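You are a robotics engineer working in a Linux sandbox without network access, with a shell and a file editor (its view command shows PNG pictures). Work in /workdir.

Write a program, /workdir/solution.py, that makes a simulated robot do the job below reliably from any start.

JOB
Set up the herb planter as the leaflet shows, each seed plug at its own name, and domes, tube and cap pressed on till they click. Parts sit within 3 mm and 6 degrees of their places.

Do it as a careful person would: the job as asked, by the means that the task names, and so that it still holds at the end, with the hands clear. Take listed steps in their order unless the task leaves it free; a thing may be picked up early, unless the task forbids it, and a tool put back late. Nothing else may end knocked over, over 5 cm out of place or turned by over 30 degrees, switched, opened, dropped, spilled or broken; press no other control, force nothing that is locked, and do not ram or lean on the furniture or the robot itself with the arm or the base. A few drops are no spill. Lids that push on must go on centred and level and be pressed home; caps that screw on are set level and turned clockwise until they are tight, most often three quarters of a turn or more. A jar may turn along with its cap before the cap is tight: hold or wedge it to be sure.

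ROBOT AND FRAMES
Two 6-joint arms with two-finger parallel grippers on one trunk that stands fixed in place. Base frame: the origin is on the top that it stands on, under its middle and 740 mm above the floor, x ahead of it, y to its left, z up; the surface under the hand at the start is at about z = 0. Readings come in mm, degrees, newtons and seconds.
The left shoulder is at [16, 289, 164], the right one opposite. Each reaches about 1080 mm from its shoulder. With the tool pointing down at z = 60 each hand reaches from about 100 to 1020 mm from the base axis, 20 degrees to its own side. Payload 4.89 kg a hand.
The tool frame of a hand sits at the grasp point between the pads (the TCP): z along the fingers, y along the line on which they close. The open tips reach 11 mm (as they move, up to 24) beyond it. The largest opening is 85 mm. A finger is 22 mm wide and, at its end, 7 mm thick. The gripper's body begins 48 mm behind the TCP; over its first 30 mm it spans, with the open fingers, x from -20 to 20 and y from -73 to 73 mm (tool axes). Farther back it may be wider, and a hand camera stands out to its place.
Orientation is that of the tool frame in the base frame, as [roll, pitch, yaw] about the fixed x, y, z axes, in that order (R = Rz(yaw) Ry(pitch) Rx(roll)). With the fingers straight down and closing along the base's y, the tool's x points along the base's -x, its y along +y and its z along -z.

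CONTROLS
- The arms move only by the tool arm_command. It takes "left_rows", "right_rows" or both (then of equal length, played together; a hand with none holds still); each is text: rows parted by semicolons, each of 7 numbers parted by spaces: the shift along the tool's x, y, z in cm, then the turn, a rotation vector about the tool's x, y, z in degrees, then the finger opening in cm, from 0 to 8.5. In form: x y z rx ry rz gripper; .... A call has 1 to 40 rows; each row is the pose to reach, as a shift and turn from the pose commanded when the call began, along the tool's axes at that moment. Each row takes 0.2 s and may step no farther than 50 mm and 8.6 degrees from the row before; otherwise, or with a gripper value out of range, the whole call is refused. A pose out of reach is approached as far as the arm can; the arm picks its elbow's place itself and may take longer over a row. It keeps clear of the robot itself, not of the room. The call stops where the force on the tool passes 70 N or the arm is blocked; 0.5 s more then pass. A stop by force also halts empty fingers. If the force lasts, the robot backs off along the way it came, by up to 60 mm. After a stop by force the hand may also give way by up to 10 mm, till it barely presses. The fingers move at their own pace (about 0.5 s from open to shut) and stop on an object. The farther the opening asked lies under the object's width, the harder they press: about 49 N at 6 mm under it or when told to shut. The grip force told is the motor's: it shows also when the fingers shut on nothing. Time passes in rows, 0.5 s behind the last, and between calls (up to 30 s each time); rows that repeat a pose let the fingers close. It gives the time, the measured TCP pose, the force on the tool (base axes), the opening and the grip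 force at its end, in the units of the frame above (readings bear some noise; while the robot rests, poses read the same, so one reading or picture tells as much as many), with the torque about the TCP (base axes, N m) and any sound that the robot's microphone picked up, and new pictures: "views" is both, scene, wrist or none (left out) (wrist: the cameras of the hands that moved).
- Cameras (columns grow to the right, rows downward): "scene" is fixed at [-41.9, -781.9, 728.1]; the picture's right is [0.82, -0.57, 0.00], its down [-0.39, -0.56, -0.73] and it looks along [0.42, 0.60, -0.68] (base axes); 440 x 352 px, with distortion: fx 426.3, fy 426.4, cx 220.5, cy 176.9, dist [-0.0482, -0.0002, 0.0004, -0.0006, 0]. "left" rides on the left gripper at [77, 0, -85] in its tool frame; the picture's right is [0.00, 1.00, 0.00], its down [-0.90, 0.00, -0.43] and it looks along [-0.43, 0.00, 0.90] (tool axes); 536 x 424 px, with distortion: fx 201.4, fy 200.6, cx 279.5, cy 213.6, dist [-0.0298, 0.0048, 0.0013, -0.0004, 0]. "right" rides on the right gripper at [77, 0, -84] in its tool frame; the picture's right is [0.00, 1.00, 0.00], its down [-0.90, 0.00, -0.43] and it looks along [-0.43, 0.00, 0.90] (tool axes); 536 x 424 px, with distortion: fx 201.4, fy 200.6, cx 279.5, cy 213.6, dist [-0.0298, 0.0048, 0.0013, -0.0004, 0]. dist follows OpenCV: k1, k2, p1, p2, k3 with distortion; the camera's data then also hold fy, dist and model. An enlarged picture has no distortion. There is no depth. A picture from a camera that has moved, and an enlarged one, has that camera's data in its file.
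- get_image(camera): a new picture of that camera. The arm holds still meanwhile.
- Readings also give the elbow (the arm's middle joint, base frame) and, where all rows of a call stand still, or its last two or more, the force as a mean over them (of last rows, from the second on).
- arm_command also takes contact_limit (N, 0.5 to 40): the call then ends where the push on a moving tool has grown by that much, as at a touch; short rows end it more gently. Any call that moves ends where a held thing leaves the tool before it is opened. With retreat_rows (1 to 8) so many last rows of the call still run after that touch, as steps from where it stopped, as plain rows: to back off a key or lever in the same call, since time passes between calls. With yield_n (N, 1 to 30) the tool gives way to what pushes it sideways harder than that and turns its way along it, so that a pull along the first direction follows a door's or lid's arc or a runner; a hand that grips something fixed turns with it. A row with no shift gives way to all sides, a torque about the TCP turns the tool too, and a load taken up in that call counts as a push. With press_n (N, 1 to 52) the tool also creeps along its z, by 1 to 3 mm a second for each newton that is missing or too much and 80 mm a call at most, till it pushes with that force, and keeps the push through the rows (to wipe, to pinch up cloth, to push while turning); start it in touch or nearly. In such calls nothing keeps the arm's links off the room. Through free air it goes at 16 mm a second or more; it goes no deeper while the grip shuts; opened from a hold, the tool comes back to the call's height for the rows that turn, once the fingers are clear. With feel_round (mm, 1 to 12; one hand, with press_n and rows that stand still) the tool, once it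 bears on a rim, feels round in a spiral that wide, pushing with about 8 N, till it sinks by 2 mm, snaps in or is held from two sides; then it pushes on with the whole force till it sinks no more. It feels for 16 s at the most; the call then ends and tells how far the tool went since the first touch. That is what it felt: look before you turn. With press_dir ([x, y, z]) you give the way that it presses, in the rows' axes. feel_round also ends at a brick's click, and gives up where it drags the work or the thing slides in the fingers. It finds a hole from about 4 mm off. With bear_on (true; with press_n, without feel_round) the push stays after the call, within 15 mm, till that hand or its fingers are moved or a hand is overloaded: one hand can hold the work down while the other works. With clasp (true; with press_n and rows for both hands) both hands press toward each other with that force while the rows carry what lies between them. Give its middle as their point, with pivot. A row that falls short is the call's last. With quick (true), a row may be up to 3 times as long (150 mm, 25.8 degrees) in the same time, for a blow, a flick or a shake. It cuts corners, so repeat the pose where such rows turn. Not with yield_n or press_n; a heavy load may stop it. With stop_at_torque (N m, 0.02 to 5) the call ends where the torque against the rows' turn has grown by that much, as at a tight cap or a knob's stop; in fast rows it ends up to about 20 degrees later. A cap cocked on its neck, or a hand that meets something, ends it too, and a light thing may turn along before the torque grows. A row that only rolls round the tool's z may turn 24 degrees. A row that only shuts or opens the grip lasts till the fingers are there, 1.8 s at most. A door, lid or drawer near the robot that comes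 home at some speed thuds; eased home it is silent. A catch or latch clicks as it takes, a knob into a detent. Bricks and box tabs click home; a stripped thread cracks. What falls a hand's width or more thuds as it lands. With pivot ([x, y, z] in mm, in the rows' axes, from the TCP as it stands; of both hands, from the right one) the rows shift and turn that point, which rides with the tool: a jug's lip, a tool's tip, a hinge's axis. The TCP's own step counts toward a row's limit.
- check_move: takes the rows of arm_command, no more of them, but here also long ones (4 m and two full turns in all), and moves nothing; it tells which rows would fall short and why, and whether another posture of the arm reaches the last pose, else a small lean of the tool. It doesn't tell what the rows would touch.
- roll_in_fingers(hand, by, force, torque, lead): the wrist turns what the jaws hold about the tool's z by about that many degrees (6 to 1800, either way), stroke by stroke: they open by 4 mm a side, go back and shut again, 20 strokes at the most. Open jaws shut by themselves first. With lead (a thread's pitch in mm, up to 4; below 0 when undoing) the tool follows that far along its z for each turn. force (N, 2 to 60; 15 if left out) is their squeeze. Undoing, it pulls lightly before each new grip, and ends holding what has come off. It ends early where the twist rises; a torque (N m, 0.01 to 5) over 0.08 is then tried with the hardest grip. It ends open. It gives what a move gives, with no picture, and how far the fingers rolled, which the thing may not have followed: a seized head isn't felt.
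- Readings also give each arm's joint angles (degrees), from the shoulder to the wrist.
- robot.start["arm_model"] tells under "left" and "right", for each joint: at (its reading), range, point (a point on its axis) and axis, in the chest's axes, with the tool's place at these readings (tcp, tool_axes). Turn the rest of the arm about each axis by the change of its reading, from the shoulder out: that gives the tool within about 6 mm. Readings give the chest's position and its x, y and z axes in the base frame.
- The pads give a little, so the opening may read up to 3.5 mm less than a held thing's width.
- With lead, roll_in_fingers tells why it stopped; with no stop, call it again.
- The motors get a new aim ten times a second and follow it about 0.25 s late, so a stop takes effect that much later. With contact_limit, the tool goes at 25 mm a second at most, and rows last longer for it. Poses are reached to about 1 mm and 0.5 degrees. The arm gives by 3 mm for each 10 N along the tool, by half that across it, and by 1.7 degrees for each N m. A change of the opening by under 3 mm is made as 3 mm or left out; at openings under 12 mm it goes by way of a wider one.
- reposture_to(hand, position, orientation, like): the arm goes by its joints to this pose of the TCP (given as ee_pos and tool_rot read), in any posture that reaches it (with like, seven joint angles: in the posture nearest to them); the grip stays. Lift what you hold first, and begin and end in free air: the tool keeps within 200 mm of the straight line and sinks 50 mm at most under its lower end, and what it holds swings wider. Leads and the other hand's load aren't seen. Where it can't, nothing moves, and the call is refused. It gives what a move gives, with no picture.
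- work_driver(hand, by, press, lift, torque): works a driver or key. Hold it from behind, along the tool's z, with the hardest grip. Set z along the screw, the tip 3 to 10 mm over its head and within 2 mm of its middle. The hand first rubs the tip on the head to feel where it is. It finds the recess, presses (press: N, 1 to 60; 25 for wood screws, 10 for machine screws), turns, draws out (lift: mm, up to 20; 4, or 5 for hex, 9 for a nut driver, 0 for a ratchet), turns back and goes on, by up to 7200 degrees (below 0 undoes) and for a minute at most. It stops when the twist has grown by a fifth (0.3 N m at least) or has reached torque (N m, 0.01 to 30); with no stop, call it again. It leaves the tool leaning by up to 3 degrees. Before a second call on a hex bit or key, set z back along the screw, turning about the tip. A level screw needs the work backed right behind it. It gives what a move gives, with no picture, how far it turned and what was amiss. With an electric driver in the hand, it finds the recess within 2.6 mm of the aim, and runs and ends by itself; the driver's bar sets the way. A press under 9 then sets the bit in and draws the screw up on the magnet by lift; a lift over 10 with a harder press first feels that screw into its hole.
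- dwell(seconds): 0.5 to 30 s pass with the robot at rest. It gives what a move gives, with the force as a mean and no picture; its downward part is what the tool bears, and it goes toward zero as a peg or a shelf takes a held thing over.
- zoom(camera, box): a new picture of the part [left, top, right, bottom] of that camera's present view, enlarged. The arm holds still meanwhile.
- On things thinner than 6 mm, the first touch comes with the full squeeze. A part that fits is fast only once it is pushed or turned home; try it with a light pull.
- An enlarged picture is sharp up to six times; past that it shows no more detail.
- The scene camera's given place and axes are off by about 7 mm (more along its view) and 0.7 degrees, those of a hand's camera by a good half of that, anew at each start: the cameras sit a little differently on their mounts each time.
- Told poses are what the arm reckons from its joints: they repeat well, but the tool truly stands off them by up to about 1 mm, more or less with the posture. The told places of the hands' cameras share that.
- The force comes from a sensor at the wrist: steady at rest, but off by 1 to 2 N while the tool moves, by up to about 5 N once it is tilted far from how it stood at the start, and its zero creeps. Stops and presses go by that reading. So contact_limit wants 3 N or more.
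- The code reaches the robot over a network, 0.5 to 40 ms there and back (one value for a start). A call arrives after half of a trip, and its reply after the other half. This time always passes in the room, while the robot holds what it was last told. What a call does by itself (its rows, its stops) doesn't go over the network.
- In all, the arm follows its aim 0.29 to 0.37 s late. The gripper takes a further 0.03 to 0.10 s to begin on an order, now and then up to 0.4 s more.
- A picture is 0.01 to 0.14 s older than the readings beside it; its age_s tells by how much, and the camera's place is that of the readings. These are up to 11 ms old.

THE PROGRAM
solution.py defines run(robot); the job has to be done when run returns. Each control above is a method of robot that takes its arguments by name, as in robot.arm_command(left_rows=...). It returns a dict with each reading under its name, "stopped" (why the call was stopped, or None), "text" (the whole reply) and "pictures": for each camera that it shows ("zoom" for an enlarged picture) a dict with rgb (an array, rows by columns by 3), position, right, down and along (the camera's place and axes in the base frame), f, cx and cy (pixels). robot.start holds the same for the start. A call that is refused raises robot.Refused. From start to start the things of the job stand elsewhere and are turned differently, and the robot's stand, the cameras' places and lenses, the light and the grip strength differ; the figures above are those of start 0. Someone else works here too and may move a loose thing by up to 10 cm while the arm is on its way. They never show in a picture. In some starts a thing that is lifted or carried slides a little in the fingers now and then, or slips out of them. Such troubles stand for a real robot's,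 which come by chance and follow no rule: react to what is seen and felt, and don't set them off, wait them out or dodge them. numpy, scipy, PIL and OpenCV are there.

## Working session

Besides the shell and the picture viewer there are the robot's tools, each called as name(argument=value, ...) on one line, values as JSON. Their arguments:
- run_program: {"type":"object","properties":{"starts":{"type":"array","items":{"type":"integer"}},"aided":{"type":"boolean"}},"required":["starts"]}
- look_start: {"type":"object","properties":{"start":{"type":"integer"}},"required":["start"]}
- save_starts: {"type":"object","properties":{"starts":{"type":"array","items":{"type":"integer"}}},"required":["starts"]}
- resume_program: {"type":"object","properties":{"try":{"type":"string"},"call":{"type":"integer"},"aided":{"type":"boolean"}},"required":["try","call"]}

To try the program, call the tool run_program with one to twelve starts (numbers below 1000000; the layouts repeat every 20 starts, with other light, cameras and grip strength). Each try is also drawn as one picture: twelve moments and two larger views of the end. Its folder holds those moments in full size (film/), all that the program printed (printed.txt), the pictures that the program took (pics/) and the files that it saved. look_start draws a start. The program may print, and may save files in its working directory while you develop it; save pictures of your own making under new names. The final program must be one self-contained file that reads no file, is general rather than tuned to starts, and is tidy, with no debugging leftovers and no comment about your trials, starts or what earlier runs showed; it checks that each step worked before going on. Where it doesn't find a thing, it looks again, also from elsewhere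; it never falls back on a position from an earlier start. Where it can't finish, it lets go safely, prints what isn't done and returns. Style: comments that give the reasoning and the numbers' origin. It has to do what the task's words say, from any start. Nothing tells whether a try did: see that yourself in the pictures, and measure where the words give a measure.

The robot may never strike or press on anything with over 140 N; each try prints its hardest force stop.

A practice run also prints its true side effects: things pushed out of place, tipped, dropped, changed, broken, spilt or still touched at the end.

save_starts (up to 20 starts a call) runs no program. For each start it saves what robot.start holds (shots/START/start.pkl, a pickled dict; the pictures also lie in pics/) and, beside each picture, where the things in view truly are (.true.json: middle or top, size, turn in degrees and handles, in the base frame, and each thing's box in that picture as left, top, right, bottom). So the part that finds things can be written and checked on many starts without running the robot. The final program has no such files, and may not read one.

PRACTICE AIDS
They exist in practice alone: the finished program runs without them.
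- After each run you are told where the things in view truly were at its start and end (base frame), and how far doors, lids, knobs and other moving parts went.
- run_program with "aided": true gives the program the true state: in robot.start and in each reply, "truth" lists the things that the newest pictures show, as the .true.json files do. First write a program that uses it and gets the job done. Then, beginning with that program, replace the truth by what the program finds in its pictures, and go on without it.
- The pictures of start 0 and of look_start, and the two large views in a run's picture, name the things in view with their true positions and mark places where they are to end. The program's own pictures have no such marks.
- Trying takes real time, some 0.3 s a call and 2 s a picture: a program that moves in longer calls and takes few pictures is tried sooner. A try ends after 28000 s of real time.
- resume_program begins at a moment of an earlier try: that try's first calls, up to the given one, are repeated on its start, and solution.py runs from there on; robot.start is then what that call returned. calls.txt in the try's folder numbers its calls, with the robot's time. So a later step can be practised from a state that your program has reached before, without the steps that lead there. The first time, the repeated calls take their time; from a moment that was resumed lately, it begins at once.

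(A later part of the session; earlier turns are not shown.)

run_program(starts=[2,11,13,14,17,19], aided=true)

```text
start 2: the program ran to its end; ended at 895 s after 571 calls; force stops 0; side effects: none; picture: runs/017_start2/film.png
truly, at the start (base frame, mm): herb trough middle [407.0, -132.0, 40.0], turned -173.0 degrees; cork float middle [300.0, 122.0, 53.0], turned -89.0 degrees; oak pot deck middle [565.0, 229.0, 17.0], turned -152.0 degrees; seed cup middle [387.0, 289.0, 35.0], turned -89.0 degrees; basil seed plug middle [291.0, -465.0, 29.0], turned -123.0 degrees; seed cup middle [389.0, 207.0, 35.0], turned -89.0 degrees; chives seed plug middle [296.0, -278.0, 29.0], turned -162.0 degrees; seed cup middle [517.0, -19.0, 31.0], turned -162.0 degrees; thyme seed plug middle [295.0, -385.0, 29.0], turned -43.0 degrees; seed dome middle [393.0, -309.0, 22.0], turned -93.0 degrees; seed dome middle [390.0, -389.0, 22.0], turned -93.0 degrees; seed dome middle [386.0, -469.0, 22.0], turned -93.0 degrees; water level tube middle [297.0, 272.0, 32.0], turned -89.0 degrees; filler cap middle [490.0, -394.0, 13.0], turned -93.0 degrees; herb planter leaflet middle [675.0, -98.0, 133.0], turned -90.0 degrees; first herb planter tray middle [394.0, 204.0, 8.0], turned -89.0 degrees
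truly, at the end (base frame, mm): herb trough middle [407.0, -132.0, 40.0], turned -173.0 degrees; cork float middle [318.0, -143.0, 65.0], turned -100.0 degrees; oak pot deck middle [406.0, -133.0, 76.0], turned -173.0 degrees; seed cup middle [367.0, -138.0, 71.0], turned -16.0 degrees; seed cup middle [490.0, -122.0, 71.0], turned -72.0 degrees; chives seed plug middle [429.0, -130.0, 87.0], turned -144.0 degrees; seed cup middle [428.0, -130.0, 71.0], turned -138.0 degrees; seed dome middle [490.0, -122.0, 114.0], turned -84.0 degrees; seed dome middle [367.0, -138.0, 114.0], turned -104.0 degrees; seed dome middle [428.0, -130.0, 114.0], turned -159.0 degrees; water level tube middle [317.0, -144.0, 100.0], turned -87.0 degrees; filler cap middle [317.0, -144.0, 128.0], turned -39.0 degrees; blue t-shirt middle [399.0, 455.0, 39.0], its own corners (two of the hem, then the upper outer ends) [[403.0, 378.0, 7.0], [372.0, 461.0, 2.0], [499.0, 475.0, 1.0], [327.0, 399.0, 3.0]], the middle of its top edge [474.0, 516.0, 7.0], 15% lying open; second herb planter tray middle [390.0, -389.0, 6.0], turned -93.0 degrees
float: DROPPED
cup 2: it isn't where it was seen
cup 2: DROPPED
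green plug: DROPPED
dome 2: DROPPED
tube: DROPPED
cap: DROPPED
The planter is set up.

start 11: the program ran to its end; ended at 953 s after 601 calls; force stops 0; side effects: none; picture: runs/017_start11/film.png
truly, at the start (base frame, mm): herb trough middle [318.0, -109.0, 40.0], turned 168.0 degrees; cork float middle [263.0, 55.0, 53.0], turned -85.0 degrees; oak pot deck middle [456.0, 162.0, 22.0], turned -75.0 degrees; seed cup middle [340.0, 227.0, 35.0], turned -85.0 degrees; basil seed plug middle [265.0, -531.0, 29.0], turned -118.0 degrees; seed cup middle [346.0, 145.0, 35.0], turned -85.0 degrees; chives seed plug middle [253.0, -220.0, 25.0], turned -91.0 degrees; seed cup middle [353.0, 63.0, 35.0], turned -85.0 degrees; thyme seed plug middle [262.0, -451.0, 29.0], turned -38.0 degrees; seed dome middle [333.0, -242.0, 18.0], turned -97.0 degrees; seed dome middle [357.0, -448.0, 22.0], turned -88.0 degrees; seed dome middle [360.0, -528.0, 22.0], turned -88.0 degrees; water level tube middle [251.0, 205.0, 32.0], turned -85.0 degrees; filler cap middle [457.0, -444.0, 13.0], turned -88.0 degrees; first herb planter tray middle [352.0, 142.0, 8.0], turned -85.0 degrees; herb planter leaflet middle [641.0, -158.0, 133.0], turned -90.0 degrees
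truly, at the end (base frame, mm): herb trough middle [318.0, -109.0, 40.0], turned 168.0 degrees; cork float middle [230.0, -91.0, 65.0], turned 126.0 degrees; oak pot deck middle [319.0, -110.0, 76.0], turned 168.0 degrees; seed cup middle [279.0, -102.0, 71.0], turned 93.0 degrees; seed cup middle [400.0, -126.0, 71.0], turned -88.0 degrees; seed cup middle [340.0, -114.0, 71.0], turned -61.0 degrees; seed dome middle [340.0, -114.0, 114.0], turned -88.0 degrees; seed dome middle [279.0, -102.0, 114.0], turned -108.0 degrees; seed dome middle [400.0, -126.0, 114.0], turned -39.0 degrees; water level tube middle [231.0, -91.0, 100.0], turned -56.0 degrees; filler cap middle [231.0, -91.0, 128.0], turned 150.0 degrees; blue t-shirt middle [349.0, 406.0, 39.0], its own corners (two of the hem, then the upper outer ends) [[353.0, 328.0, 7.0], [322.0, 411.0, 2.0], [448.0, 425.0, 1.0], [277.0, 349.0, 3.0]], the middle of its top edge [424.0, 466.0, 7.0], 15% lying open; second herb planter tray middle [357.0, -448.0, 6.0], turned -88.0 degrees
float: DROPPED
cup 3: DROPPED
yellow plug: DROPPED
dome 3: it isn't where it was seen
dome 3: DROPPED
tube: DROPPED
cap: DROPPED
The planter is set up.

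start 13: the program ran to its end; ended at 888 s after 571 calls; force stops 0; side effects: none; picture: runs/017_start13/film.png
truly, at the start (base frame, mm): herb trough middle [357.0, -58.0, 40.0], turned -17.0 degrees; cork float middle [305.0, 175.0, 53.0], turned -90.0 degrees; oak pot deck middle [520.0, 185.0, 22.0], turned 100.0 degrees; seed cup middle [395.0, 340.0, 35.0], turned -90.0 degrees; basil seed plug middle [308.0, -421.0, 29.0], turned -119.0 degrees; seed cup middle [395.0, 258.0, 35.0], turned -90.0 degrees; chives seed plug middle [306.0, -225.0, 29.0], turned 43.0 degrees; seed cup middle [367.0, 158.0, 35.0], turned -148.0 degrees; thyme seed plug middle [307.0, -341.0, 29.0], turned -39.0 degrees; seed dome middle [401.0, -260.0, 22.0], turned -89.0 degrees; seed dome middle [402.0, -340.0, 22.0], turned -89.0 degrees; seed dome middle [403.0, -420.0, 22.0], turned -89.0 degrees; water level tube middle [305.0, 325.0, 32.0], turned -90.0 degrees; filler cap middle [502.0, -338.0, 13.0], turned -89.0 degrees; herb planter leaflet middle [693.0, -65.0, 133.0], turned -91.0 degrees; second herb planter tray middle [402.0, -340.0, 6.0], turned -89.0 degrees
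truly, at the end (base frame, mm): herb trough middle [357.0, -58.0, 40.0], turned -17.0 degrees; cork float middle [444.0, -84.0, 65.0], turned -86.0 degrees; oak pot deck middle [358.0, -58.0, 76.0], turned -17.0 degrees; seed cup middle [337.0, -53.0, 71.0], turned -102.0 degrees; seed cup middle [397.0, -69.0, 71.0], turned -43.0 degrees; seed cup middle [278.0, -34.0, 71.0], turned -164.0 degrees; seed dome middle [337.0, -53.0, 114.0], turned -78.0 degrees; seed dome middle [278.0, -34.0, 114.0], turned -36.0 degrees; seed dome middle [397.0, -69.0, 114.0], turned -26.0 degrees; water level tube middle [444.0, -84.0, 100.0], turned -165.0 degrees; filler cap middle [444.0, -84.0, 128.0], turned -109.0 degrees; blue t-shirt middle [399.0, 505.0, 39.0], its own corners (two of the hem, then the upper outer ends) [[403.0, 428.0, 7.0], [372.0, 511.0, 2.0], [499.0, 525.0, 1.0], [327.0, 449.0, 3.0]], the middle of its top edge [474.0, 566.0, 7.0], 15% lying open; second herb planter tray middle [402.0, -340.0, 6.0], turned -89.0 degrees
deck: DROPPED
cup 2: DROPPED
purple plug: DROPPED
dome 1: DROPPED
tube: DROPPED
cap: DROPPED
The planter is set up.

start 14: the program ran to its end; ended at 1220 s after 603 calls; force stops 0; side effects: none; picture: runs/017_start14/film.png
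truly, at the start (base frame, mm): herb trough middle [324.0, -25.0, 40.0], turned -173.0 degrees; cork float middle [205.0, 238.0, 53.0], turned -90.0 degrees; oak pot deck middle [458.0, 343.0, 18.0], turned 147.0 degrees; seed cup middle [294.0, 404.0, 35.0], turned -90.0 degrees; basil seed plug middle [202.0, -390.0, 29.0], turned -118.0 degrees; seed cup middle [294.0, 322.0, 35.0], turned -90.0 degrees; chives seed plug middle [143.0, -107.0, 25.0], turned -130.0 degrees; seed cup middle [370.0, 117.0, 31.0], turned 110.0 degrees; thyme seed plug middle [199.0, -310.0, 29.0], turned -38.0 degrees; seed dome middle [302.0, -199.0, 22.0], turned -71.0 degrees; seed dome middle [294.0, -306.0, 22.0], turned -88.0 degrees; seed dome middle [297.0, -386.0, 22.0], turned -88.0 degrees; water level tube middle [204.0, 388.0, 32.0], turned -90.0 degrees; filler cap middle [394.0, -302.0, 13.0], turned -88.0 degrees; herb planter leaflet middle [589.0, 13.0, 133.0], turned -89.0 degrees; blue t-shirt middle [299.0, 555.0, 39.0], its own corners (two of the hem, then the upper outer ends) [[303.0, 478.0, 7.0], [272.0, 561.0, 2.0], [399.0, 575.0, 1.0], [227.0, 499.0, 3.0]], the middle of its top edge [374.0, 616.0, 7.0], 15% lying open
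truly, at the end (base frame, mm): herb trough middle [324.0, -25.0, 40.0], turned -173.0 degrees; cork float middle [236.0, -37.0, 65.0], turned -93.0 degrees; oak pot deck middle [325.0, -26.0, 76.0], turned -173.0 degrees; seed cup middle [409.0, -15.0, 71.0], turned -83.0 degrees; seed cup middle [348.0, -23.0, 71.0], turned -93.0 degrees; seed cup middle [286.0, -30.0, 71.0], turned 156.0 degrees; seed dome middle [348.0, -23.0, 114.0], turned -133.0 degrees; seed dome middle [286.0, -30.0, 114.0], turned -62.0 degrees; seed dome middle [409.0, -15.0, 114.0], turned 161.0 degrees; water level tube middle [236.0, -37.0, 100.0], turned 172.0 degrees; filler cap middle [236.0, -37.0, 128.0], turned 6.0 degrees; blue t-shirt middle [299.0, 555.0, 39.0], its own corners (two of the hem, then the upper outer ends) [[303.0, 478.0, 7.0], [272.0, 561.0, 2.0], [399.0, 575.0, 1.0], [227.0, 499.0, 3.0]], the middle of its top edge [374.0, 616.0, 7.0], 15% lying open
deck: it isn't where it was seen
deck: it isn't where it was seen
deck: it isn't where it was seen
deck: it isn't where it was seen
deck: DROPPED
cup 3: DROPPED
green plug: DROPPED
dome 1: DROPPED
tube: DROPPED
cap: DROPPED
The planter is set up.

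start 17: the program ran to its end; ended at 908 s after 561 calls; force stops 0; side effects: none; picture: runs/017_start17/film.png
truly, at the start (base frame, mm): herb trough middle [362.0, -116.0, 40.0], turned 6.0 degrees; cork float middle [250.0, 80.0, 53.0], turned -91.0 degrees; oak pot deck middle [513.0, 186.0, 17.0], turned 141.0 degrees; seed cup middle [342.0, 243.0, 35.0], turned -91.0 degrees; basil seed plug middle [250.0, -519.0, 29.0], turned -116.0 degrees; seed cup middle [341.0, 161.0, 35.0], turned -91.0 degrees; chives seed plug middle [216.0, -213.0, 25.0], turned 78.0 degrees; seed cup middle [459.0, 43.0, 35.0], turned 146.0 degrees; thyme seed plug middle [245.0, -439.0, 29.0], turned -36.0 degrees; seed dome middle [331.0, -332.0, 22.0], turned -77.0 degrees; seed dome middle [340.0, -433.0, 22.0], turned -86.0 degrees; seed dome middle [345.0, -513.0, 22.0], turned -86.0 degrees; water level tube middle [252.0, 230.0, 32.0], turned -91.0 degrees; filler cap middle [440.0, -427.0, 13.0], turned -86.0 degrees; herb planter leaflet middle [631.0, -157.0, 133.0], turned -90.0 degrees; second herb planter tray middle [340.0, -433.0, 6.0], turned -86.0 degrees
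truly, at the end (base frame, mm): herb trough middle [362.0, -116.0, 40.0], turned 6.0 degrees; cork float middle [451.0, -106.0, 65.0], turned -84.0 degrees; oak pot deck middle [361.0, -117.0, 76.0], turned 6.0 degrees; seed cup middle [278.0, -126.0, 71.0], turned -85.0 degrees; seed cup middle [402.0, -113.0, 71.0], turned 81.0 degrees; seed cup middle [340.0, -119.0, 71.0], turned 167.0 degrees; seed dome middle [402.0, -113.0, 114.0], turned -123.0 degrees; seed dome middle [340.0, -119.0, 114.0], turned 168.0 degrees; seed dome middle [278.0, -126.0, 114.0], turned -27.0 degrees; water level tube middle [451.0, -107.0, 100.0], turned 44.0 degrees; filler cap middle [451.0, -107.0, 128.0], turned -59.0 degrees; blue t-shirt middle [349.0, 406.0, 39.0], its own corners (two of the hem, then the upper outer ends) [[353.0, 328.0, 7.0], [322.0, 411.0, 2.0], [448.0, 425.0, 1.0], [277.0, 349.0, 3.0]], the middle of its top edge [424.0, 466.0, 7.0], 15% lying open; second herb planter tray middle [340.0, -433.0, 6.0], turned -86.0 degrees
deck: DROPPED
cup 2: DROPPED
green plug: DROPPED
dome 1: DROPPED
tube: DROPPED
cap: DROPPED
The planter is set up.

start 19: the program ran to its end; ended at 857 s after 534 calls; force stops 0; side effects: none; picture: runs/017_start19/film.png
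truly, at the start (base frame, mm): herb trough middle [378.0, -88.0, 40.0], turned -95.0 degrees; cork float middle [305.0, 125.0, 53.0], turned -90.0 degrees; oak pot deck middle [523.0, 138.0, 22.0], turned 84.0 degrees; seed cup middle [395.0, 290.0, 35.0], turned -90.0 degrees; basil seed plug middle [286.0, -468.0, 29.0], turned -125.0 degrees; seed cup middle [395.0, 208.0, 35.0], turned -90.0 degrees; chives seed plug middle [259.0, -284.0, 29.0], turned -165.0 degrees; seed cup middle [492.0, -115.0, 31.0], turned 136.0 degrees; thyme seed plug middle [294.0, -388.0, 29.0], turned -45.0 degrees; seed dome middle [406.0, -304.0, 22.0], turned -83.0 degrees; seed dome middle [388.0, -397.0, 22.0], turned -95.0 degrees; seed dome middle [381.0, -477.0, 22.0], turned -95.0 degrees; water level tube middle [305.0, 275.0, 32.0], turned -90.0 degrees; filler cap middle [488.0, -407.0, 13.0], turned -95.0 degrees; herb planter leaflet middle [685.0, -172.0, 133.0], turned -91.0 degrees; first herb planter tray middle [400.0, 205.0, 8.0], turned -90.0 degrees
truly, at the end (base frame, mm): herb trough middle [378.0, -88.0, 40.0], turned -95.0 degrees; cork float middle [370.0, -177.0, 65.0], turned -98.0 degrees; oak pot deck middle [377.0, -88.0, 76.0], turned -95.0 degrees; seed cup middle [380.0, -66.0, 71.0], turned -125.0 degrees; seed cup middle [386.0, -4.0, 71.0], turned -105.0 degrees; seed cup middle [374.0, -129.0, 71.0], turned 161.0 degrees; seed dome middle [380.0, -66.0, 114.0], turned -110.0 degrees; seed dome middle [374.0, -129.0, 114.0], turned -13.0 degrees; water level tube middle [369.0, -178.0, 100.0], turned 8.0 degrees; filler cap middle [369.0, -178.0, 128.0], turned 67.0 degrees; blue t-shirt middle [399.0, 455.0, 39.0], its own corners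 (two of the hem, then the upper outer ends) [[403.0, 378.0, 7.0], [372.0, 461.0, 2.0], [499.0, 475.0, 1.0], [327.0, 399.0, 3.0]], the middle of its top edge [474.0, 516.0, 7.0], 15% lying open; second herb planter tray middle [388.0, -397.0, 6.0], turned -95.0 degrees
deck: DROPPED
yellow plug: DROPPED
dome 2: DROPPED
tube: DROPPED
cap: DROPPED
The planter is set up.
```

```bash
cd /workdir && ls && ls runs | tail -20 && wc -l src/*.py && cat dev/mk.py && cat dev/drop.py
```

```text
dev
lay.py
mont.py
pics
runs
shots
solution.py
src
start0
tile.py
015_start2
015_start3
015_start5
015_start6
015_start8
015_start9
016_start11
016_start13
016_start14
016_start15
016_start16
016_start17
016_start19
016_start2
017_start11
017_start13
017_start14
017_start17
017_start19
017_start2
   81 src/00_head.py
  263 src/10_shapes.py
  217 src/20_vision.py
  199 src/30_detect.py
  128 src/40_hand.py
  224 src/50_scene.py
  435 src/60_job.py
 1547 total
import sys,glob
# mk.py [extra files]: concatenates src (or src below 50 plus the extra files) into solution.py
fs=sorted(glob.glob('/workdir/src/*.py'))
if '--low' in sys.argv: fs=[f for f in fs if int(f.split('/')[-1][:2])<50]
open('/workdir/solution.py','w').write(''.join(open(f).read() for f in fs+[a for a in sys.argv[1:] if a[0]!='-']).rstrip()+'\n')


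# ---- development: artificial drops
import random as _r
_move=Hand.move; DROPS={}
def _dmove(h,goal,opening=None,pace=35.0):
    j=JOB[0] if JOB else None
    if j and not DROPS:
        R=_r.Random(repr(h.robot.start["pictures"]["left"]["rgb"].sum())+SEED); DROPS['R']=R
        for s in CHOOSE(R,j.steps): DROPS[s.name]=R.uniform(0.1,1)
        tr('DROPS',DROPS)
    if j and j.held is not None and j.step.name in DROPS and apart(goal[:3,3],h.aim[:3,3])>90:
        f=DROPS.pop(j.step.name); P=h.path(h.aim,goal,pace); P=P[:max(2,round(f*len(P)))][:38]
        rows=h.rows(P+[P[-1]])[h.name+'_rows'].split('; ')
        rows=[r if k<len(rows)-3 else r.rsplit(' ',1)[0]+' %.2f'%((h.width+9)/10) for k,r in enumerate(rows)]
        h.read(h.robot.arm_command(**{h.name+'_rows':'; '.join(rows)})); h.aim=P[-1]; h.grip(h.opening)
        raise Setback('DROPPED')
    return _move(h,goal,opening,pace)
Hand.move=_dmove
SEED='a'
CHOOSE=lambda R,S:[R.choice(S[:2]),R.choice(S[2:5]),R.choice(S[5:8]),R.choice(S[8:11]),S[11],S[12]]
```

```bash
cd /workdir && cat src/00_head.py src/10_shapes.py src/20_vision.py
```

```text
"""Sets up the herb planter in the leaflet's order: float, deck, three cups, three seed plugs,
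three domes, tube, cap.

Every part is found by its colour in a picture of a hand camera and then measured by fitting
the outline of its shape to the picture's edges. The same fit calibrates the cameras, tells how
a part lies in the fingers and checks each step. Lengths are in mm, angles in degrees, forces
in N; poses are 4 x 4 matrices, in the base frame unless said otherwise.
"""
import itertools
from collections import namedtuple

import cv2
import numpy as np
from numpy.linalg import inv as inverse
from scipy.optimize import least_squares
from scipy.spatial import cKDTree
from scipy.spatial.transform import Rotation

# ------------------------------------------------------------------------------- geometry

X, Y, UP = np.eye(3)


def unit(v):
    return v / (np.linalg.norm(v, axis=-1, keepdims=True) + 1e-12)


def turn(vector):
    """Rotation matrix of a rotation vector in degrees."""
    return cv2.Rodrigues(np.radians(np.asarray(vector, float)))[0]


def turn_of(matrix):
    return Rotation.from_matrix(matrix).as_rotvec(degrees=True)


def pose(position=(0, 0, 0), rotation=np.eye(3)):
    result = np.eye(4)
    result[:3, :3], result[:3, 3] = rotation, position
    return result


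def apply(p, points):
    return np.asarray(points, float) @ p[:3, :3].T + p[:3, 3]


def shifted(p, by):
    return pose(p[:3, 3] + by, p[:3, :3])


def nudged(p, x, about=(0, 0, 0)):
    """The pose shifted by x[:3] and turned by x[3:] about one of its own points."""
    centre, rotation = apply(p, about), turn(x[3:6])
    return pose(centre + x[:3] - rotation @ centre, rotation) @ p


def heading(v):
    return np.degrees(np.arctan2(v[1], v[0]))


def angle(a, b):
    return np.degrees(np.arccos(np.clip(unit(a) @ unit(b), -1, 1)))


def wrap(degrees, middle=0.0, period=360.0):
    return (degrees - middle + period / 2) % period - period / 2 + middle


def swing(a, b):
    """The least rotation that takes direction a to direction b."""
    axis = np.cross(a, b)
    if np.linalg.norm(axis) < 1e-9:
        axis = np.cross(a, X if abs(a[0]) < 0.9 else Y)
    return turn(unit(axis) * angle(a, b))


def apart(a, b):
    """Distance of two points as seen from above."""
    return float(np.hypot(a[0] - b[0], a[1] - b[1]))


# --------------------------------------------------------------------------------- shapes
# All sizes are the kit's own, measured on enlarged pictures. A shape's origin is the middle
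# of its foot and its z points up when it stands as in the leaflet. Faces coloured "shade" get
# most of their light from their surroundings, so nothing is expected of their colour.

class Shape:
    """Points on a solid's edges (for the outline) and on its faces (for the colours)."""
    YAWS = range(0, 360, 5)  # the turns in which it is sought

    def __init__(self, height, radius):
        self.height, self.radius = height, radius
        self.middle = np.array([0, 0, height / 2])
        self.reach = float(np.hypot(radius, height / 2))
        self.edges = np.zeros((0, 4, 3))  # point, tangent and the normals of the two faces
        self.sharp = np.zeros(0, bool)    # a blunt edge shows only as part of the silhouette
        self.skin = np.zeros((0, 2, 3))   # point and normal
        self.colours = np.zeros(0, "U8")

    def contains(self, p):
        return np.zeros(p.shape[:-1], bool)

    def surface(self):
        """Points that stand for the solid when the hand's clearance is reckoned."""
        return np.concatenate([self.edges[self.sharp, 0], self.skin[:, 0]])

    def add_edges(self, points, tangent, normal_a, normal_b, sharp=True):
        new = np.stack(np.broadcast_arrays(points, tangent, normal_a, normal_b), 1)
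        self.edges = np.concatenate([self.edges, new])
        self.sharp = np.append(self.sharp, np.full(len(new), sharp))

    def add_skin(self, points, normal, colour):
        self.skin = np.concatenate([self.skin, np.stack(np.broadcast_arrays(points, normal), 1)])
        self.colours = np.append(self.colours, np.full(len(points), colour))

    def add_line(self, a, b, normal_a, normal_b, pitch=4.0):
        a, b = np.array(a, float), np.array(b, float)
        count = max(2, round(np.linalg.norm(b - a) / pitch))
        along = (np.arange(count)[:, None] + 0.5) / count
        self.add_edges(a + along * (b - a), unit(b - a), normal_a, normal_b)

    def add_rectangle(self, half_x, half_y, z, face, outward=1):
        for s in (-1, 1):
            self.add_line((-half_x, s * half_y, z), (half_x, s * half_y, z), face, outward * s * Y)
            self.add_line((s * half_x, -half_y, z), (s * half_x, half_y, z), face, outward * s * X, 2.5)

    def outline(self, eye):
        """Points and tangents of the edges that face an eye given in the shape's frame."""
        view = eye - self.edges[:, 0]
        a, b = ((view * self.edges[:, k]).sum(1) > 0 for k in (2, 3))
        shown = (a != b) | (a & self.sharp)
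        return self.edges[shown, 0], self.edges[shown, 1]


def spokes(count, phase=0.0):
    a = (np.arange(count) + phase) * 2 * np.pi / count
    return np.stack([np.cos(a), np.sin(a), 0 * a], 1)


class Turned(Shape):
    """A round part. Its section runs anticlockwise: (radius, height, colour up to the next)."""
    YAWS = range(0, 360, 18)  # when it lies on its side
    CELLS = 4  # per mm, in the raster of the section

    def __init__(self, *section):
        corners = np.array([s[:2] for s in section], float)
        super().__init__(corners[:, 1].max(), corners[:, 0].max())
        self.corners = corners
        sides = np.roll(corners, -1, 0) - corners
        normals = unit(sides[:, ::-1] * [1, -1])
        for k, (r, z, colour) in enumerate(section):
            before, after, length = normals[k - 1], normals[k], np.linalg.norm(sides[k])
            convex = before[0] * after[1] - before[1] * after[0] > -1e-6
            painted = colour != section[k - 1][2]
            if r > 0 and (convex or painted):
                out = spokes(int(np.clip(3 * r, 16, 60)))
                self.add_edges(r * out + z * UP, np.cross(UP, out), before[0] * out + before[1] * UP,
                               after[0] * out + after[1] * UP, painted or before @ after < 0.75)
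            if after[0] > 0.2:  # an outer wall: its silhouette is one of 48 lines up the wall
                out, count = spokes(48), max(1, round(length / 2.5))
                for t in (np.arange(count) + 0.5) / count:
                    at = corners[k] + t * sides[k]
                    faces = [after[0] * spokes(48, s) + after[1] * UP for s in (-0.5, 0.5)]
                    self.add_edges(at[0] * out + at[1] * UP, unit(sides[k, 0] * out + sides[k, 1] * UP),
                                   *faces, sharp=False)
            count = max(1, round(length / 6))
            for t in (np.arange(count) + 0.5) / count:
                at = corners[k] + t * sides[k]
                if at[0] > 0 and length > 2:
                    out = spokes(max(5, round(at[0])), t)
                    self.add_skin(at[0] * out + at[1] * UP, after[0] * out + after[1] * UP, colour)
        raster = np.zeros((int(self.CELLS * self.height) + 3, int(self.CELLS * self.radius) + 3), np.uint8)
        cv2.fillPoly(raster, [np.round(corners * self.CELLS).astype(np.int32) + [0, 1]], 1)
        self.raster = cv2.erode(raster, np.ones((5, 5), np.uint8)) > 0  # so that no edge hides itself

    def contains(self, p):
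        row = np.clip(p[..., 2] * self.CELLS + 1.5, 0, self.raster.shape[0] - 1)
        column = np.minimum(np.hypot(p[..., 0], p[..., 1]) * self.CELLS + 0.5, self.raster.shape[1] - 1)
        return self.raster[row.astype(int), column.astype(int)]


CUP_HOLES = (-84.0, -22.0, 40.0)  # along the deck, from its middle
WELL = 90.0                       # the float's well, and the tube's hole above it
PIN = 118.0                       # the trough's two pins and their holes in the deck


class Deck(Shape):
    HOLES = [(x, 20.1) for x in CUP_HOLES] + [(WELL, 12.2), (-PIN, 3.2), (PIN, 3.2)]

    def __init__(self):
        super().__init__(12.0, 129.0)
        self.add_rectangle(125.9, 28.1, 11.9, UP)
        self.add_rectangle(125.9, 28.1, 0.1, -UP)
        for x, r in self.HOLES:
            out = spokes(int(np.clip(2.5 * r, 16, 48)))
            for z, face in ((12, UP), (0, -UP)):
                self.add_edges(r * out + [x, 0, z], np.cross(UP, out), face, -out)
        grid = np.array(list(itertools.product(np.linspace(-123, 123, 31), (-25, -12, 0, 12, 25), [6])))
        for face in (UP, -UP):
            self.add_skin(grid[self.contains(grid)] + 6 * face, face, "wood")

    @staticmethod
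    def label(hole):
        """Points on the coloured strip that carries a cup hole's name."""
        return np.array([(hole + x, -24.5, 12) for x in range(-20, 21, 4)], float)

    def contains(self, p):
        solid = np.all(np.abs(p - self.middle) < (125.5, 27.5, 5.5), -1)
        for x, r in self.HOLES:
            solid &= np.hypot(p[..., 0] - x, p[..., 1]) > r + 0.5
        return solid


class Trough(Shape):
    YAWS = range(0, 180, 5)  # its ends differ only by the well inside

    def __init__(self):
        super().__init__(70.0, 135.0)
        self.add_rectangle(125.8, 32, 68.6, UP)  # the rim's edges are rounded, so they look lower
        self.add_rectangle(110, 26, 68.6, UP, outward=-1)
        self.add_rectangle(125.8, 32, 10.5, -UP)  # where the walls stand on the plinth
        for sx, sy in itertools.product((-1, 1), repeat=2):
            self.add_line((sx * 125.6, sy * 31.7, 12), (sx * 125.6, sy * 31.7, 67), sx * X, sy * Y)
        for s in (-1, 1):
            self.add_skin(np.linspace((-122, s * 29, 70), (122, s * 29, 70), 24), UP, "white")
            self.add_skin(np.linspace((s * 120, -22, 70), (s * 120, 22, 70), 6), UP, "white")
            for z in (25, 45, 62):
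                self.add_skin(np.linspace((-122, s * 32, z), (122, s * 32, z), 20), s * Y, "shade")
                self.add_skin(np.linspace((s * 126, -26, z), (s * 126, 26, z), 5), s * X, "shade")
            self.add_skin(np.linspace((-129, s * 48, 10), (129, s * 48, 10), 26), UP, "wood")

    def contains(self, p):
        x, y, z = np.abs(p[..., 0]), np.abs(p[..., 1]), p[..., 2]
        return (x < 125.2) & (y < 31.3) & (z < 68) & ((x > 110.5) | (y > 26.5) | (z < 15))


class Tray(Shape):
    YAWS = range(-9, 10, 3)  # trays and leaflet stand about square to the table

    def __init__(self):
        super().__init__(14.0, 210.0)
        self.add_rectangle(159, 134, 14, UP)
        grid = itertools.product(np.linspace(-150, 150, 7), np.linspace(-125, 125, 7), [4])
        self.add_skin(np.array(list(grid)), UP, "sage")


class Leaflet(Shape):
    """The card's printed face, which leans back from its origin at the front edge."""
    YAWS, LEAN = range(-6, 7, 2), 0.47

    def __init__(self):
        super().__init__(265.0, 210.0)
        front, top = unit(np.array([-1, 0, self.LEAN])), 265 * np.array([self.LEAN, 0, 1])
        self.add_line((0, -210, 0), (0, 210, 0), front, front)
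        for y in (-210, 210):
            self.add_line(y * Y, y * Y + top / 3, front, front)
        for z in (0.02, 0.3):
            self.add_skin(np.linspace(-205 * Y, 205 * Y, 24) + z * top, front, "paper")
        self.middle, self.top = np.zeros(3), top

    def surface(self):
        return np.array([y * Y + z * self.top for y in range(-210, 211, 14) for z in np.linspace(0, 1, 21)])


class Assembly(Shape):
    """Several (shape, pose) as one solid."""

    def __init__(self, members):
        super().__init__(max(p[2, 3] + shape.height for shape, p in members), members[0][0].radius)
        self.members = members
        for shape, p in members:
            self.add_edges(apply(p, shape.edges[:, 0]), *(shape.edges[:, k] @ p[:3, :3].T for k in (1, 2, 3)),
                           shape.sharp)
            self.add_skin(apply(p, shape.skin[:, 0]), shape.skin[:, 1] @ p[:3, :3].T, shape.colours)


def pieces(solids):
    """A list of (shape, pose) with its assemblies taken apart."""
    return [(piece, p @ q) for shape, p in solids for piece, q in getattr(shape, "members", [(shape, np.eye(4))])]


def plug_shape(colour):
    return Turned((0, 0, "dark"), (11.6, 0, "dark"), (13.4, 3.7, "dark"), (13.6, 25.8, colour),
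                  (13.6, 50, colour), (0, 50, colour))


DECK, TROUGH, TRAY, LEAFLET = Deck(), Trough(), Tray(), Leaflet()
WELL_RING = Turned((16, 0, "white"), (19, 0, "white"), (19, 11, "white"), (16, 11, "white"))
FLOAT = Turned((0, 0, "wood"), (14.8, 0, "wood"), (14.9, 21.6, "wood"), (3.1, 23, "shade"),
               (3.1, 78, "red"), (5.9, 78, "red"), (6, 92.5, "red"), (3, 98, "red"), (0, 98, "red"))
CUP = Turned((0, 0, "clay"), (15.8, 0, "clay"), (19.5, 30, "clay"), (19.6, 41.5, "clay"), (23.5, 41.5, "clay"),
             (23.5, 55.5, "clay"), (20.6, 55.5, "clay"), (19.6, 60.5, "clay"), (16.5, 60.5, "shade"),
             (15, 22, "shade"), (0, 22, "shade"))
DOME = Turned((0, 0, "glass"), (23.5, 0, "glass"), (23.4, 19.5, "glass"), (21.9, 26.3, "glass"), (20.3, 29.1, "glass"),
              (16.6, 32.3, "glass"), (11.8, 34.6, "glass"), (6, 36, "glass"), (0, 36.5, "glass"))
TUBE = Turned((8.6, 0, "pine"), (12, 0, "pine"), (12, 10, "pine"), (16, 10, "pine"), (16, 22, "pine"),
              (11.8, 22, "glass"), (11.8, 56, "glass"), (8.4, 55.5, "shade"))
CAP = Turned((12.5, 0, "blue"), (15.5, 0, "blue"), (15.5, 15, "blue"), (13.5, 17, "blue"),
             (0, 17, "blue"), (0, 9, "blue"), (12.5, 9, "blue"))
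PLUGS = {"green": plug_shape("green"), "purple": plug_shape("purple"), "yellow": plug_shape("yellow")}


def tip_length(opening):
    """How far the fingertips reach beyond the TCP: they swing on 57 mm links, from 11 to 24 mm."""
    return float(np.sqrt(57.15 ** 2 - (opening / 2 - 5) ** 2) - 32.4)


class Gripper:
    """The fingers and their linkage as a solid in the tool frame."""
    middle, reach = np.array([0, 0, -30.0]), 105.0

    def __init__(self, opening):
        self.half, self.tip = opening / 2, tip_length(opening)

    def boxes(self):
        """Low and high corners, for the side y > 0: pad, finger, linkage and body."""
        half, tip = self.half, self.tip
        return np.array([[(-11.5, half, tip - 40), (11.5, half + 8, tip + 0.5)],
                         [(-8, half + 7, tip - 40), (8, half + 15, tip - 4)],
                         [(-15, half, tip - 60), (15, half + 27, tip - 38)],
                         [(-20, max(half - 28, 0), tip - 85), (20, half + 32, tip - 46)],
                         [(-20, 0, -80), (20, 65, -48)]])

    def bulk(self):
        """The same with the camera and the wrist, both drawn generously."""
        return np.concatenate([self.boxes(), [[(20, 0, -135), (105, 50, -58)], [(-62, 0, -330), (62, 62, -85)]]])

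    def corners(self):
        return np.array([(x, side * high[1], z) for low, high in self.bulk()
                         for x in (low[0], high[0]) for side in (-1, 1) for z in (low[2], high[2])])

    def distances(self, points):
        folded = np.column_stack([points[:, 0], np.abs(points[:, 1]), points[:, 2]])[:, None]
        low, high = self.bulk().transpose(1, 0, 2)
        return np.linalg.norm(folded - np.clip(folded, low, high), axis=2).min(1)

    def contains(self, p):
        x, y, z = np.abs(p[..., 0]), np.abs(p[..., 1]), p[..., 2]
        solid = np.zeros(x.shape, bool)
        for low, high in self.boxes():
            solid |= (x < high[0]) & (y > low[1] - 0.7) & (y < high[1]) & (z > low[2]) & (z < high[2])
        return solid & (y > np.interp(z, (-56, self.tip - 46), (-1, self.half - 0.7)))  # the links slant inward


# ---------------------------------------------------------------------- fitting outlines

class View:
    """An enlarged (so undistorted) picture of a hand camera, with the hand's pose."""

    def __init__(self, picture, tool, opening, correction):
        self.rgb, self.f = picture["rgb"], picture["f"]
        self.centre = np.array([picture["cx"], picture["cy"]])
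        axes = np.array([picture["right"], picture["down"], picture["along"]]).T
        self.camera = pose(picture["position"], axes) @ correction
        self.tool, self.gripper = tool, Gripper(opening)
        self.smooth = cv2.GaussianBlur(self.rgb.astype(np.float32), (0, 0), 1.0)
        self.shades = shades(self.smooth)
        self.grain = np.percentile(np.linalg.norm(self.shades[2:] - self.shades[:-2], axis=2), 35) / 2
        self.held = []  # the (shape, pose) in the fingers, if any
        self.masks = {}

    @property
    def eye(self):
        return self.camera[:3, 3]

    def pixels(self, in_camera):
        return in_camera[..., :2] / np.maximum(in_camera[..., 2:], 1.0) * self.f + self.centre

    def project(self, points):
        return self.pixels(apply(inverse(self.camera), points))

    def on_plane(self, pixels, z):
        """Where the rays through these pixels meet the level plane at height z."""
        flat = (np.asarray(pixels, float) - self.centre) / self.f
        rays = np.concatenate([flat, np.ones_like(flat[..., :1])], -1) @ self.camera[:3, :3].T
        return self.eye + rays * (z - self.eye[2]) / np.minimum(rays[..., 2:], -1e-3)

    def within(self, pixels, margin=2):
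        size = np.array(self.rgb.shape[1::-1])
        return np.all((pixels > margin) & (pixels < size - 1 - margin), -1)

    def sees(self, points, solids=()):
        """Which points lie in the picture, hidden neither by the hand nor by a (shape, pose)."""
        return self.within(self.project(points)) & unhidden(self.eye, points, [(self.gripper, self.tool), *solids])

    def steps_across(self, pixels, normals, reach):
        """Offsets (pixels) and strengths (0 to 1) of the edges met along the normals."""
        offsets = np.arange(-reach - 2, reach + 3.0)
        along = normals[:, ::-1] * [1, -1]
        lines = pixels[:, None] + offsets[:, None] * normals[:, None]
        strips = [sample(self.smooth, lines + s * along[:, None]) for s in (-2, 0, 2)]
        mean = sum(strips) / 3
        slope, contrast = (np.linalg.norm(v[:, 2:] - v[:, :-2], axis=2) / 2 for v in (mean, shades(mean)))
        left, mid, right = slope[:, :-2], slope[:, 1:-1], slope[:, 2:]
        peak = (mid > left) & (mid >= right)
        fraction = np.where(peak, (right - left) / (2 * np.maximum(2 * mid - left - right, 1e-9)), 0)
        askew = np.linalg.norm(shades(strips[2]) - shades(strips[0]), axis=2)[:, 2:-2] / 4
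        height = np.maximum(contrast[:, 1:-1] - askew - self.grain, 0)
        return offsets[2:-2] + fraction, peak * height / (height + 2 * self.grain + 0.006)


def unhidden(eye, points, solids):
    """Which points no (shape, pose) hides from an eye."""
    seen = np.ones(len(points), bool)
    rays = unit(eye - points)
    for shape, p in pieces(solids):
        start, way = apply(inverse(p), points), rays @ p[:3, :3]
        nearest = ((shape.middle - start) * way).sum(1)
        half = shape.reach ** 2 - ((start + nearest[:, None] * way - shape.middle) ** 2).sum(1)
        cut = np.flatnonzero(seen & (half > 0))
        half = np.sqrt(half[cut])
        first = np.maximum(nearest[cut] - half, 0.7)
        steps = np.linspace(first, np.clip(nearest[cut] + half, first, first + 170), 70, axis=1)
        seen[cut] = ~shape.contains(start[cut, None] + steps[..., None] * way[cut, None]).any(1)
    return seen


def shades(rgb):
    """Brightness, redness and yellowness in logarithms, where a step between two surfaces is as
    high in the shade as in the light. Hue counts more, because shadows leave it nearly alone."""
    return np.log(rgb + 25) @ np.array([[1 / 3, 1.5, 0.5], [1 / 3, -1.5, 0.5], [1 / 3, 0, -1]], np.float32)


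def sample(image, pixels):
    """Bilinear values at a two-dimensional array of pixel places."""
    return cv2.remap(image, pixels.astype(np.float32), None, cv2.INTER_LINEAR, borderMode=cv2.BORDER_REPLICATE)


class Outlines:
    """The visible outline points of a model, the edges near them and how the points move with
    the model's parameters x. model(x) lists (view, shape, pose); all offsets are in mm."""

    def __init__(self, model, x, free, reach, hiders):
        now = model(x)
        varied = [model(x + 0.02 * np.eye(len(x))[k]) for k in free]
        slopes, sizes, weights, found = [], [], [], []
        for n, (view, shape, p) in enumerate(now):
            points, tangents = shape.outline(apply(inverse(p), view.eye))
            solids = [(s, q) for v, s, q in now if v is view] + list(hiders)
            seen = view.sees(apply(p, points), solids)
            if not seen.any():
                continue
            points, tangents = points[seen], tangents[seen]
            pixels = view.project(apply(p, points))
            normals = unit(view.project(apply(p, points + 0.1 * tangents)) - pixels)[:, ::-1] * [1, -1]
            size = apply(inverse(view.camera) @ p, points)[:, 2] / view.f
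            offset, strength = view.steps_across(pixels, normals, int(np.clip(reach / size.mean(), 4, 70)))
            best = np.argsort(-strength, axis=1)[:, :8]
            found.append([np.take_along_axis(a, best, 1) for a in (offset * size[:, None], strength)])
            moves = [((view.project(apply(v[n][2], points)) - pixels) * normals).sum(1) for v in varied]
            slopes.append(np.reshape(moves, (len(free), len(points))).T * size[:, None] / 0.02)
            sizes.append(size)
            # Points that crowd together, as on a rim seen edge-on, share one vote.
            crowd = cKDTree(pixels).query_ball_point(pixels, max(2.0, 1.5 / size.mean()), return_length=True)
            weights.append(1 / crowd)
        self.count = sum(map(len, sizes))
        if self.count:
            self.slopes, self.pixel = np.concatenate(slopes), np.concatenate(sizes)
            self.offset, self.strength = np.concatenate(found, axis=1)
            self.weight = np.concatenate(weights) / sum(map(sum, weights))

    def nearest(self, moved, width):
        """For each point, its best edge's offset and how well that edge backs it."""
        width = np.maximum(width, 0.8 * self.pixel)[:, None]
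        backing = self.strength * np.exp(-0.5 * ((self.offset - moved[:, None]) / width) ** 2)
        rows, best = np.arange(self.count), backing.argmax(1)
        return self.offset[rows, best], backing[rows, best]

    def search(self, x, spread, reach):
        """The step that lays most points on edges, by narrowing random search: parts have
        several rims close together, on which a descent alone would settle wrongly."""
        random = np.random.default_rng(0)
        steps = random.normal(size=(1200, len(x))) * spread
        steps[0] = 0
        for width in np.geomspace(reach / 5, max(0.2, 0.8 * self.pixel.mean()), 5):
            grid = np.linspace(-reach - 2 * width, reach + 2 * width, int(4 * reach / width) + 9)
            table = (self.strength[..., None]
                     * np.exp(-0.5 * ((self.offset[..., None] - grid) / width) ** 2)).max(1)
            cells = np.clip((steps @ self.slopes.T - grid[0]) / (grid[1] - grid[0]) + 0.5, 0, len(grid) - 1)
            score = table[np.arange(self.count), cells.astype(int)] @ self.weight
            elite = steps[np.argsort(0.002 * (((x + steps) / spread) ** 2).sum(1) - score)[:30]]
            # Long jumps, mostly along the ways in which few points move, such as a bar's length.
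            firmness, ways = np.linalg.eigh((self.slopes * spread).T @ (self.slopes * spread) / self.count)
            lengths = random.standard_t(2, size=(900, len(x))) / np.sqrt(firmness * 2 * len(x) / width ** 2 + 6)
            jitter = lengths @ ways.T * spread
            steps = np.concatenate([elite, np.repeat(elite, 30, 0) + jitter])
        return elite[0]

    def descend(self, x, spread):
        """The least-squares step onto the nearest edges, held back by the expected spread."""
        step = np.zeros(len(x))
        for width in (0.5, 0.4, 0.3, 0.25, 0.25, 0.25):
            offset, backing = self.nearest(self.slopes @ step, width)
            weighted = self.slopes.T * backing / np.maximum(0.5, self.pixel) ** 2
            step = np.linalg.solve(weighted @ self.slopes + np.diag(1 / spread ** 2),
                                   weighted @ offset - x / spread ** 2)
        return step

    def match(self, step):
        """How well edges back the outline (0 to 1) in the direction where they do so least: a bar
        that has slid along itself still matches on its long sides."""
        across, backing = self.slopes[:, :2], self.nearest(self.slopes @ step, 0.35)[1]
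        whole, backed = ((across.T * weight) @ across for weight in (self.weight, self.weight * backing))
        return float(np.linalg.eigvals(np.linalg.solve(whole + 1e-3 * np.eye(2), backed)).real.min())


def fit(model, spread, reach, hiders=()):
    """Parameters that lay the model's outlines on the pictures' edges, and the match (0 to 1).

    The first two shift it across the view. All are expected within about `spread` of zero (0
    fixes one); edges are sought up to `reach` mm away; hiders are other solids in the scene."""
    spread = np.asarray(spread, float)
    free, x = np.flatnonzero(spread), np.zeros(len(spread))
    for scale in (1.0, 0.35, 0.0, 0.0):
        span = max(scale * reach, 1.5)
        outlines = Outlines(model, x, free, span, hiders)
        if outlines.count < 20:
            return x, 0.0
        step = (outlines.search(x[free] * scale, spread[free] * scale, span) if scale
                else outlines.descend(x[free], spread[free]))
        x[free] += step
    return x, outlines.match(step)


def fit_pose(views, shape, guess, spread, reach, hiders=()):
    """One shape's pose near a guess; spread is for its shift and turn along the base axes."""
    x, match = fit(lambda x: [(v, shape, nudged(guess, x, shape.middle)) for v in views], spread, reach, hiders)
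    return nudged(guess, x, shape.middle), match


def calibrate(views, shape, guess):
    """A camera's correction and a standing shape's pose, from views with differently turned hand.

    Also gives how far (mm) the worst view disagrees; it is large if the shape was moved."""
    marks = []
    shifts = np.array(list(itertools.product(range(-32, 33, 2), range(-32, 33, 2), (-10, -5, 0, 5, 10))), float)
    for view in views:
        seen = shifted(guess, shifts[slide(view, shape, guess, shifts).argmax()])
        seen, _ = fit_pose([view], shape, seen, [2, 2, 4, 0.5, 0.5, 1], 8)
        seen, match = fit_pose([view], shape, seen, [1, 1, 1, 0.5, 0.5, 0.5], 2)
        points = shape.outline(apply(inverse(seen), view.eye))[0]
        points = points[view.sees(apply(seen, points), [(shape, seen)])]
        if match < 0.35:
            return np.eye(4), guess, np.inf
        marks.append((view, points, view.project(apply(seen, points))))

    def placed(view, x):  # correcting the camera is the same as moving the shape the other way
        return view.camera @ inverse(view.camera @ pose(x[:3], turn(x[3:6]))) @ nudged(guess, x[6:])

    def errors(x):
        return [(v.project(apply(placed(v, x), points)) - pixels) * v.eye[2] / v.f
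                for v, points, pixels in marks]

    # The mount is off by about 5 mm and 0.5 degrees; the shape stands flat on the table.
    spread = np.array([5, 5, 6, 0.5, 0.5, 0.5, 10, 10, 0.01, 0.01, 0.01, 2])
    x = least_squares(lambda x: np.concatenate([x / spread, *(e.ravel() / 2 for e in errors(x))]), 0 * spread).x
    worst = max(np.linalg.norm(e.mean(0)) for e in errors(x))
    x += fit(lambda more: [(v, shape, placed(v, x + more)) for v in views], spread / 4, 1.5)[0]
    return pose(x[:3], turn(x[3:6])), nudged(guess, x[6:]), worst
```

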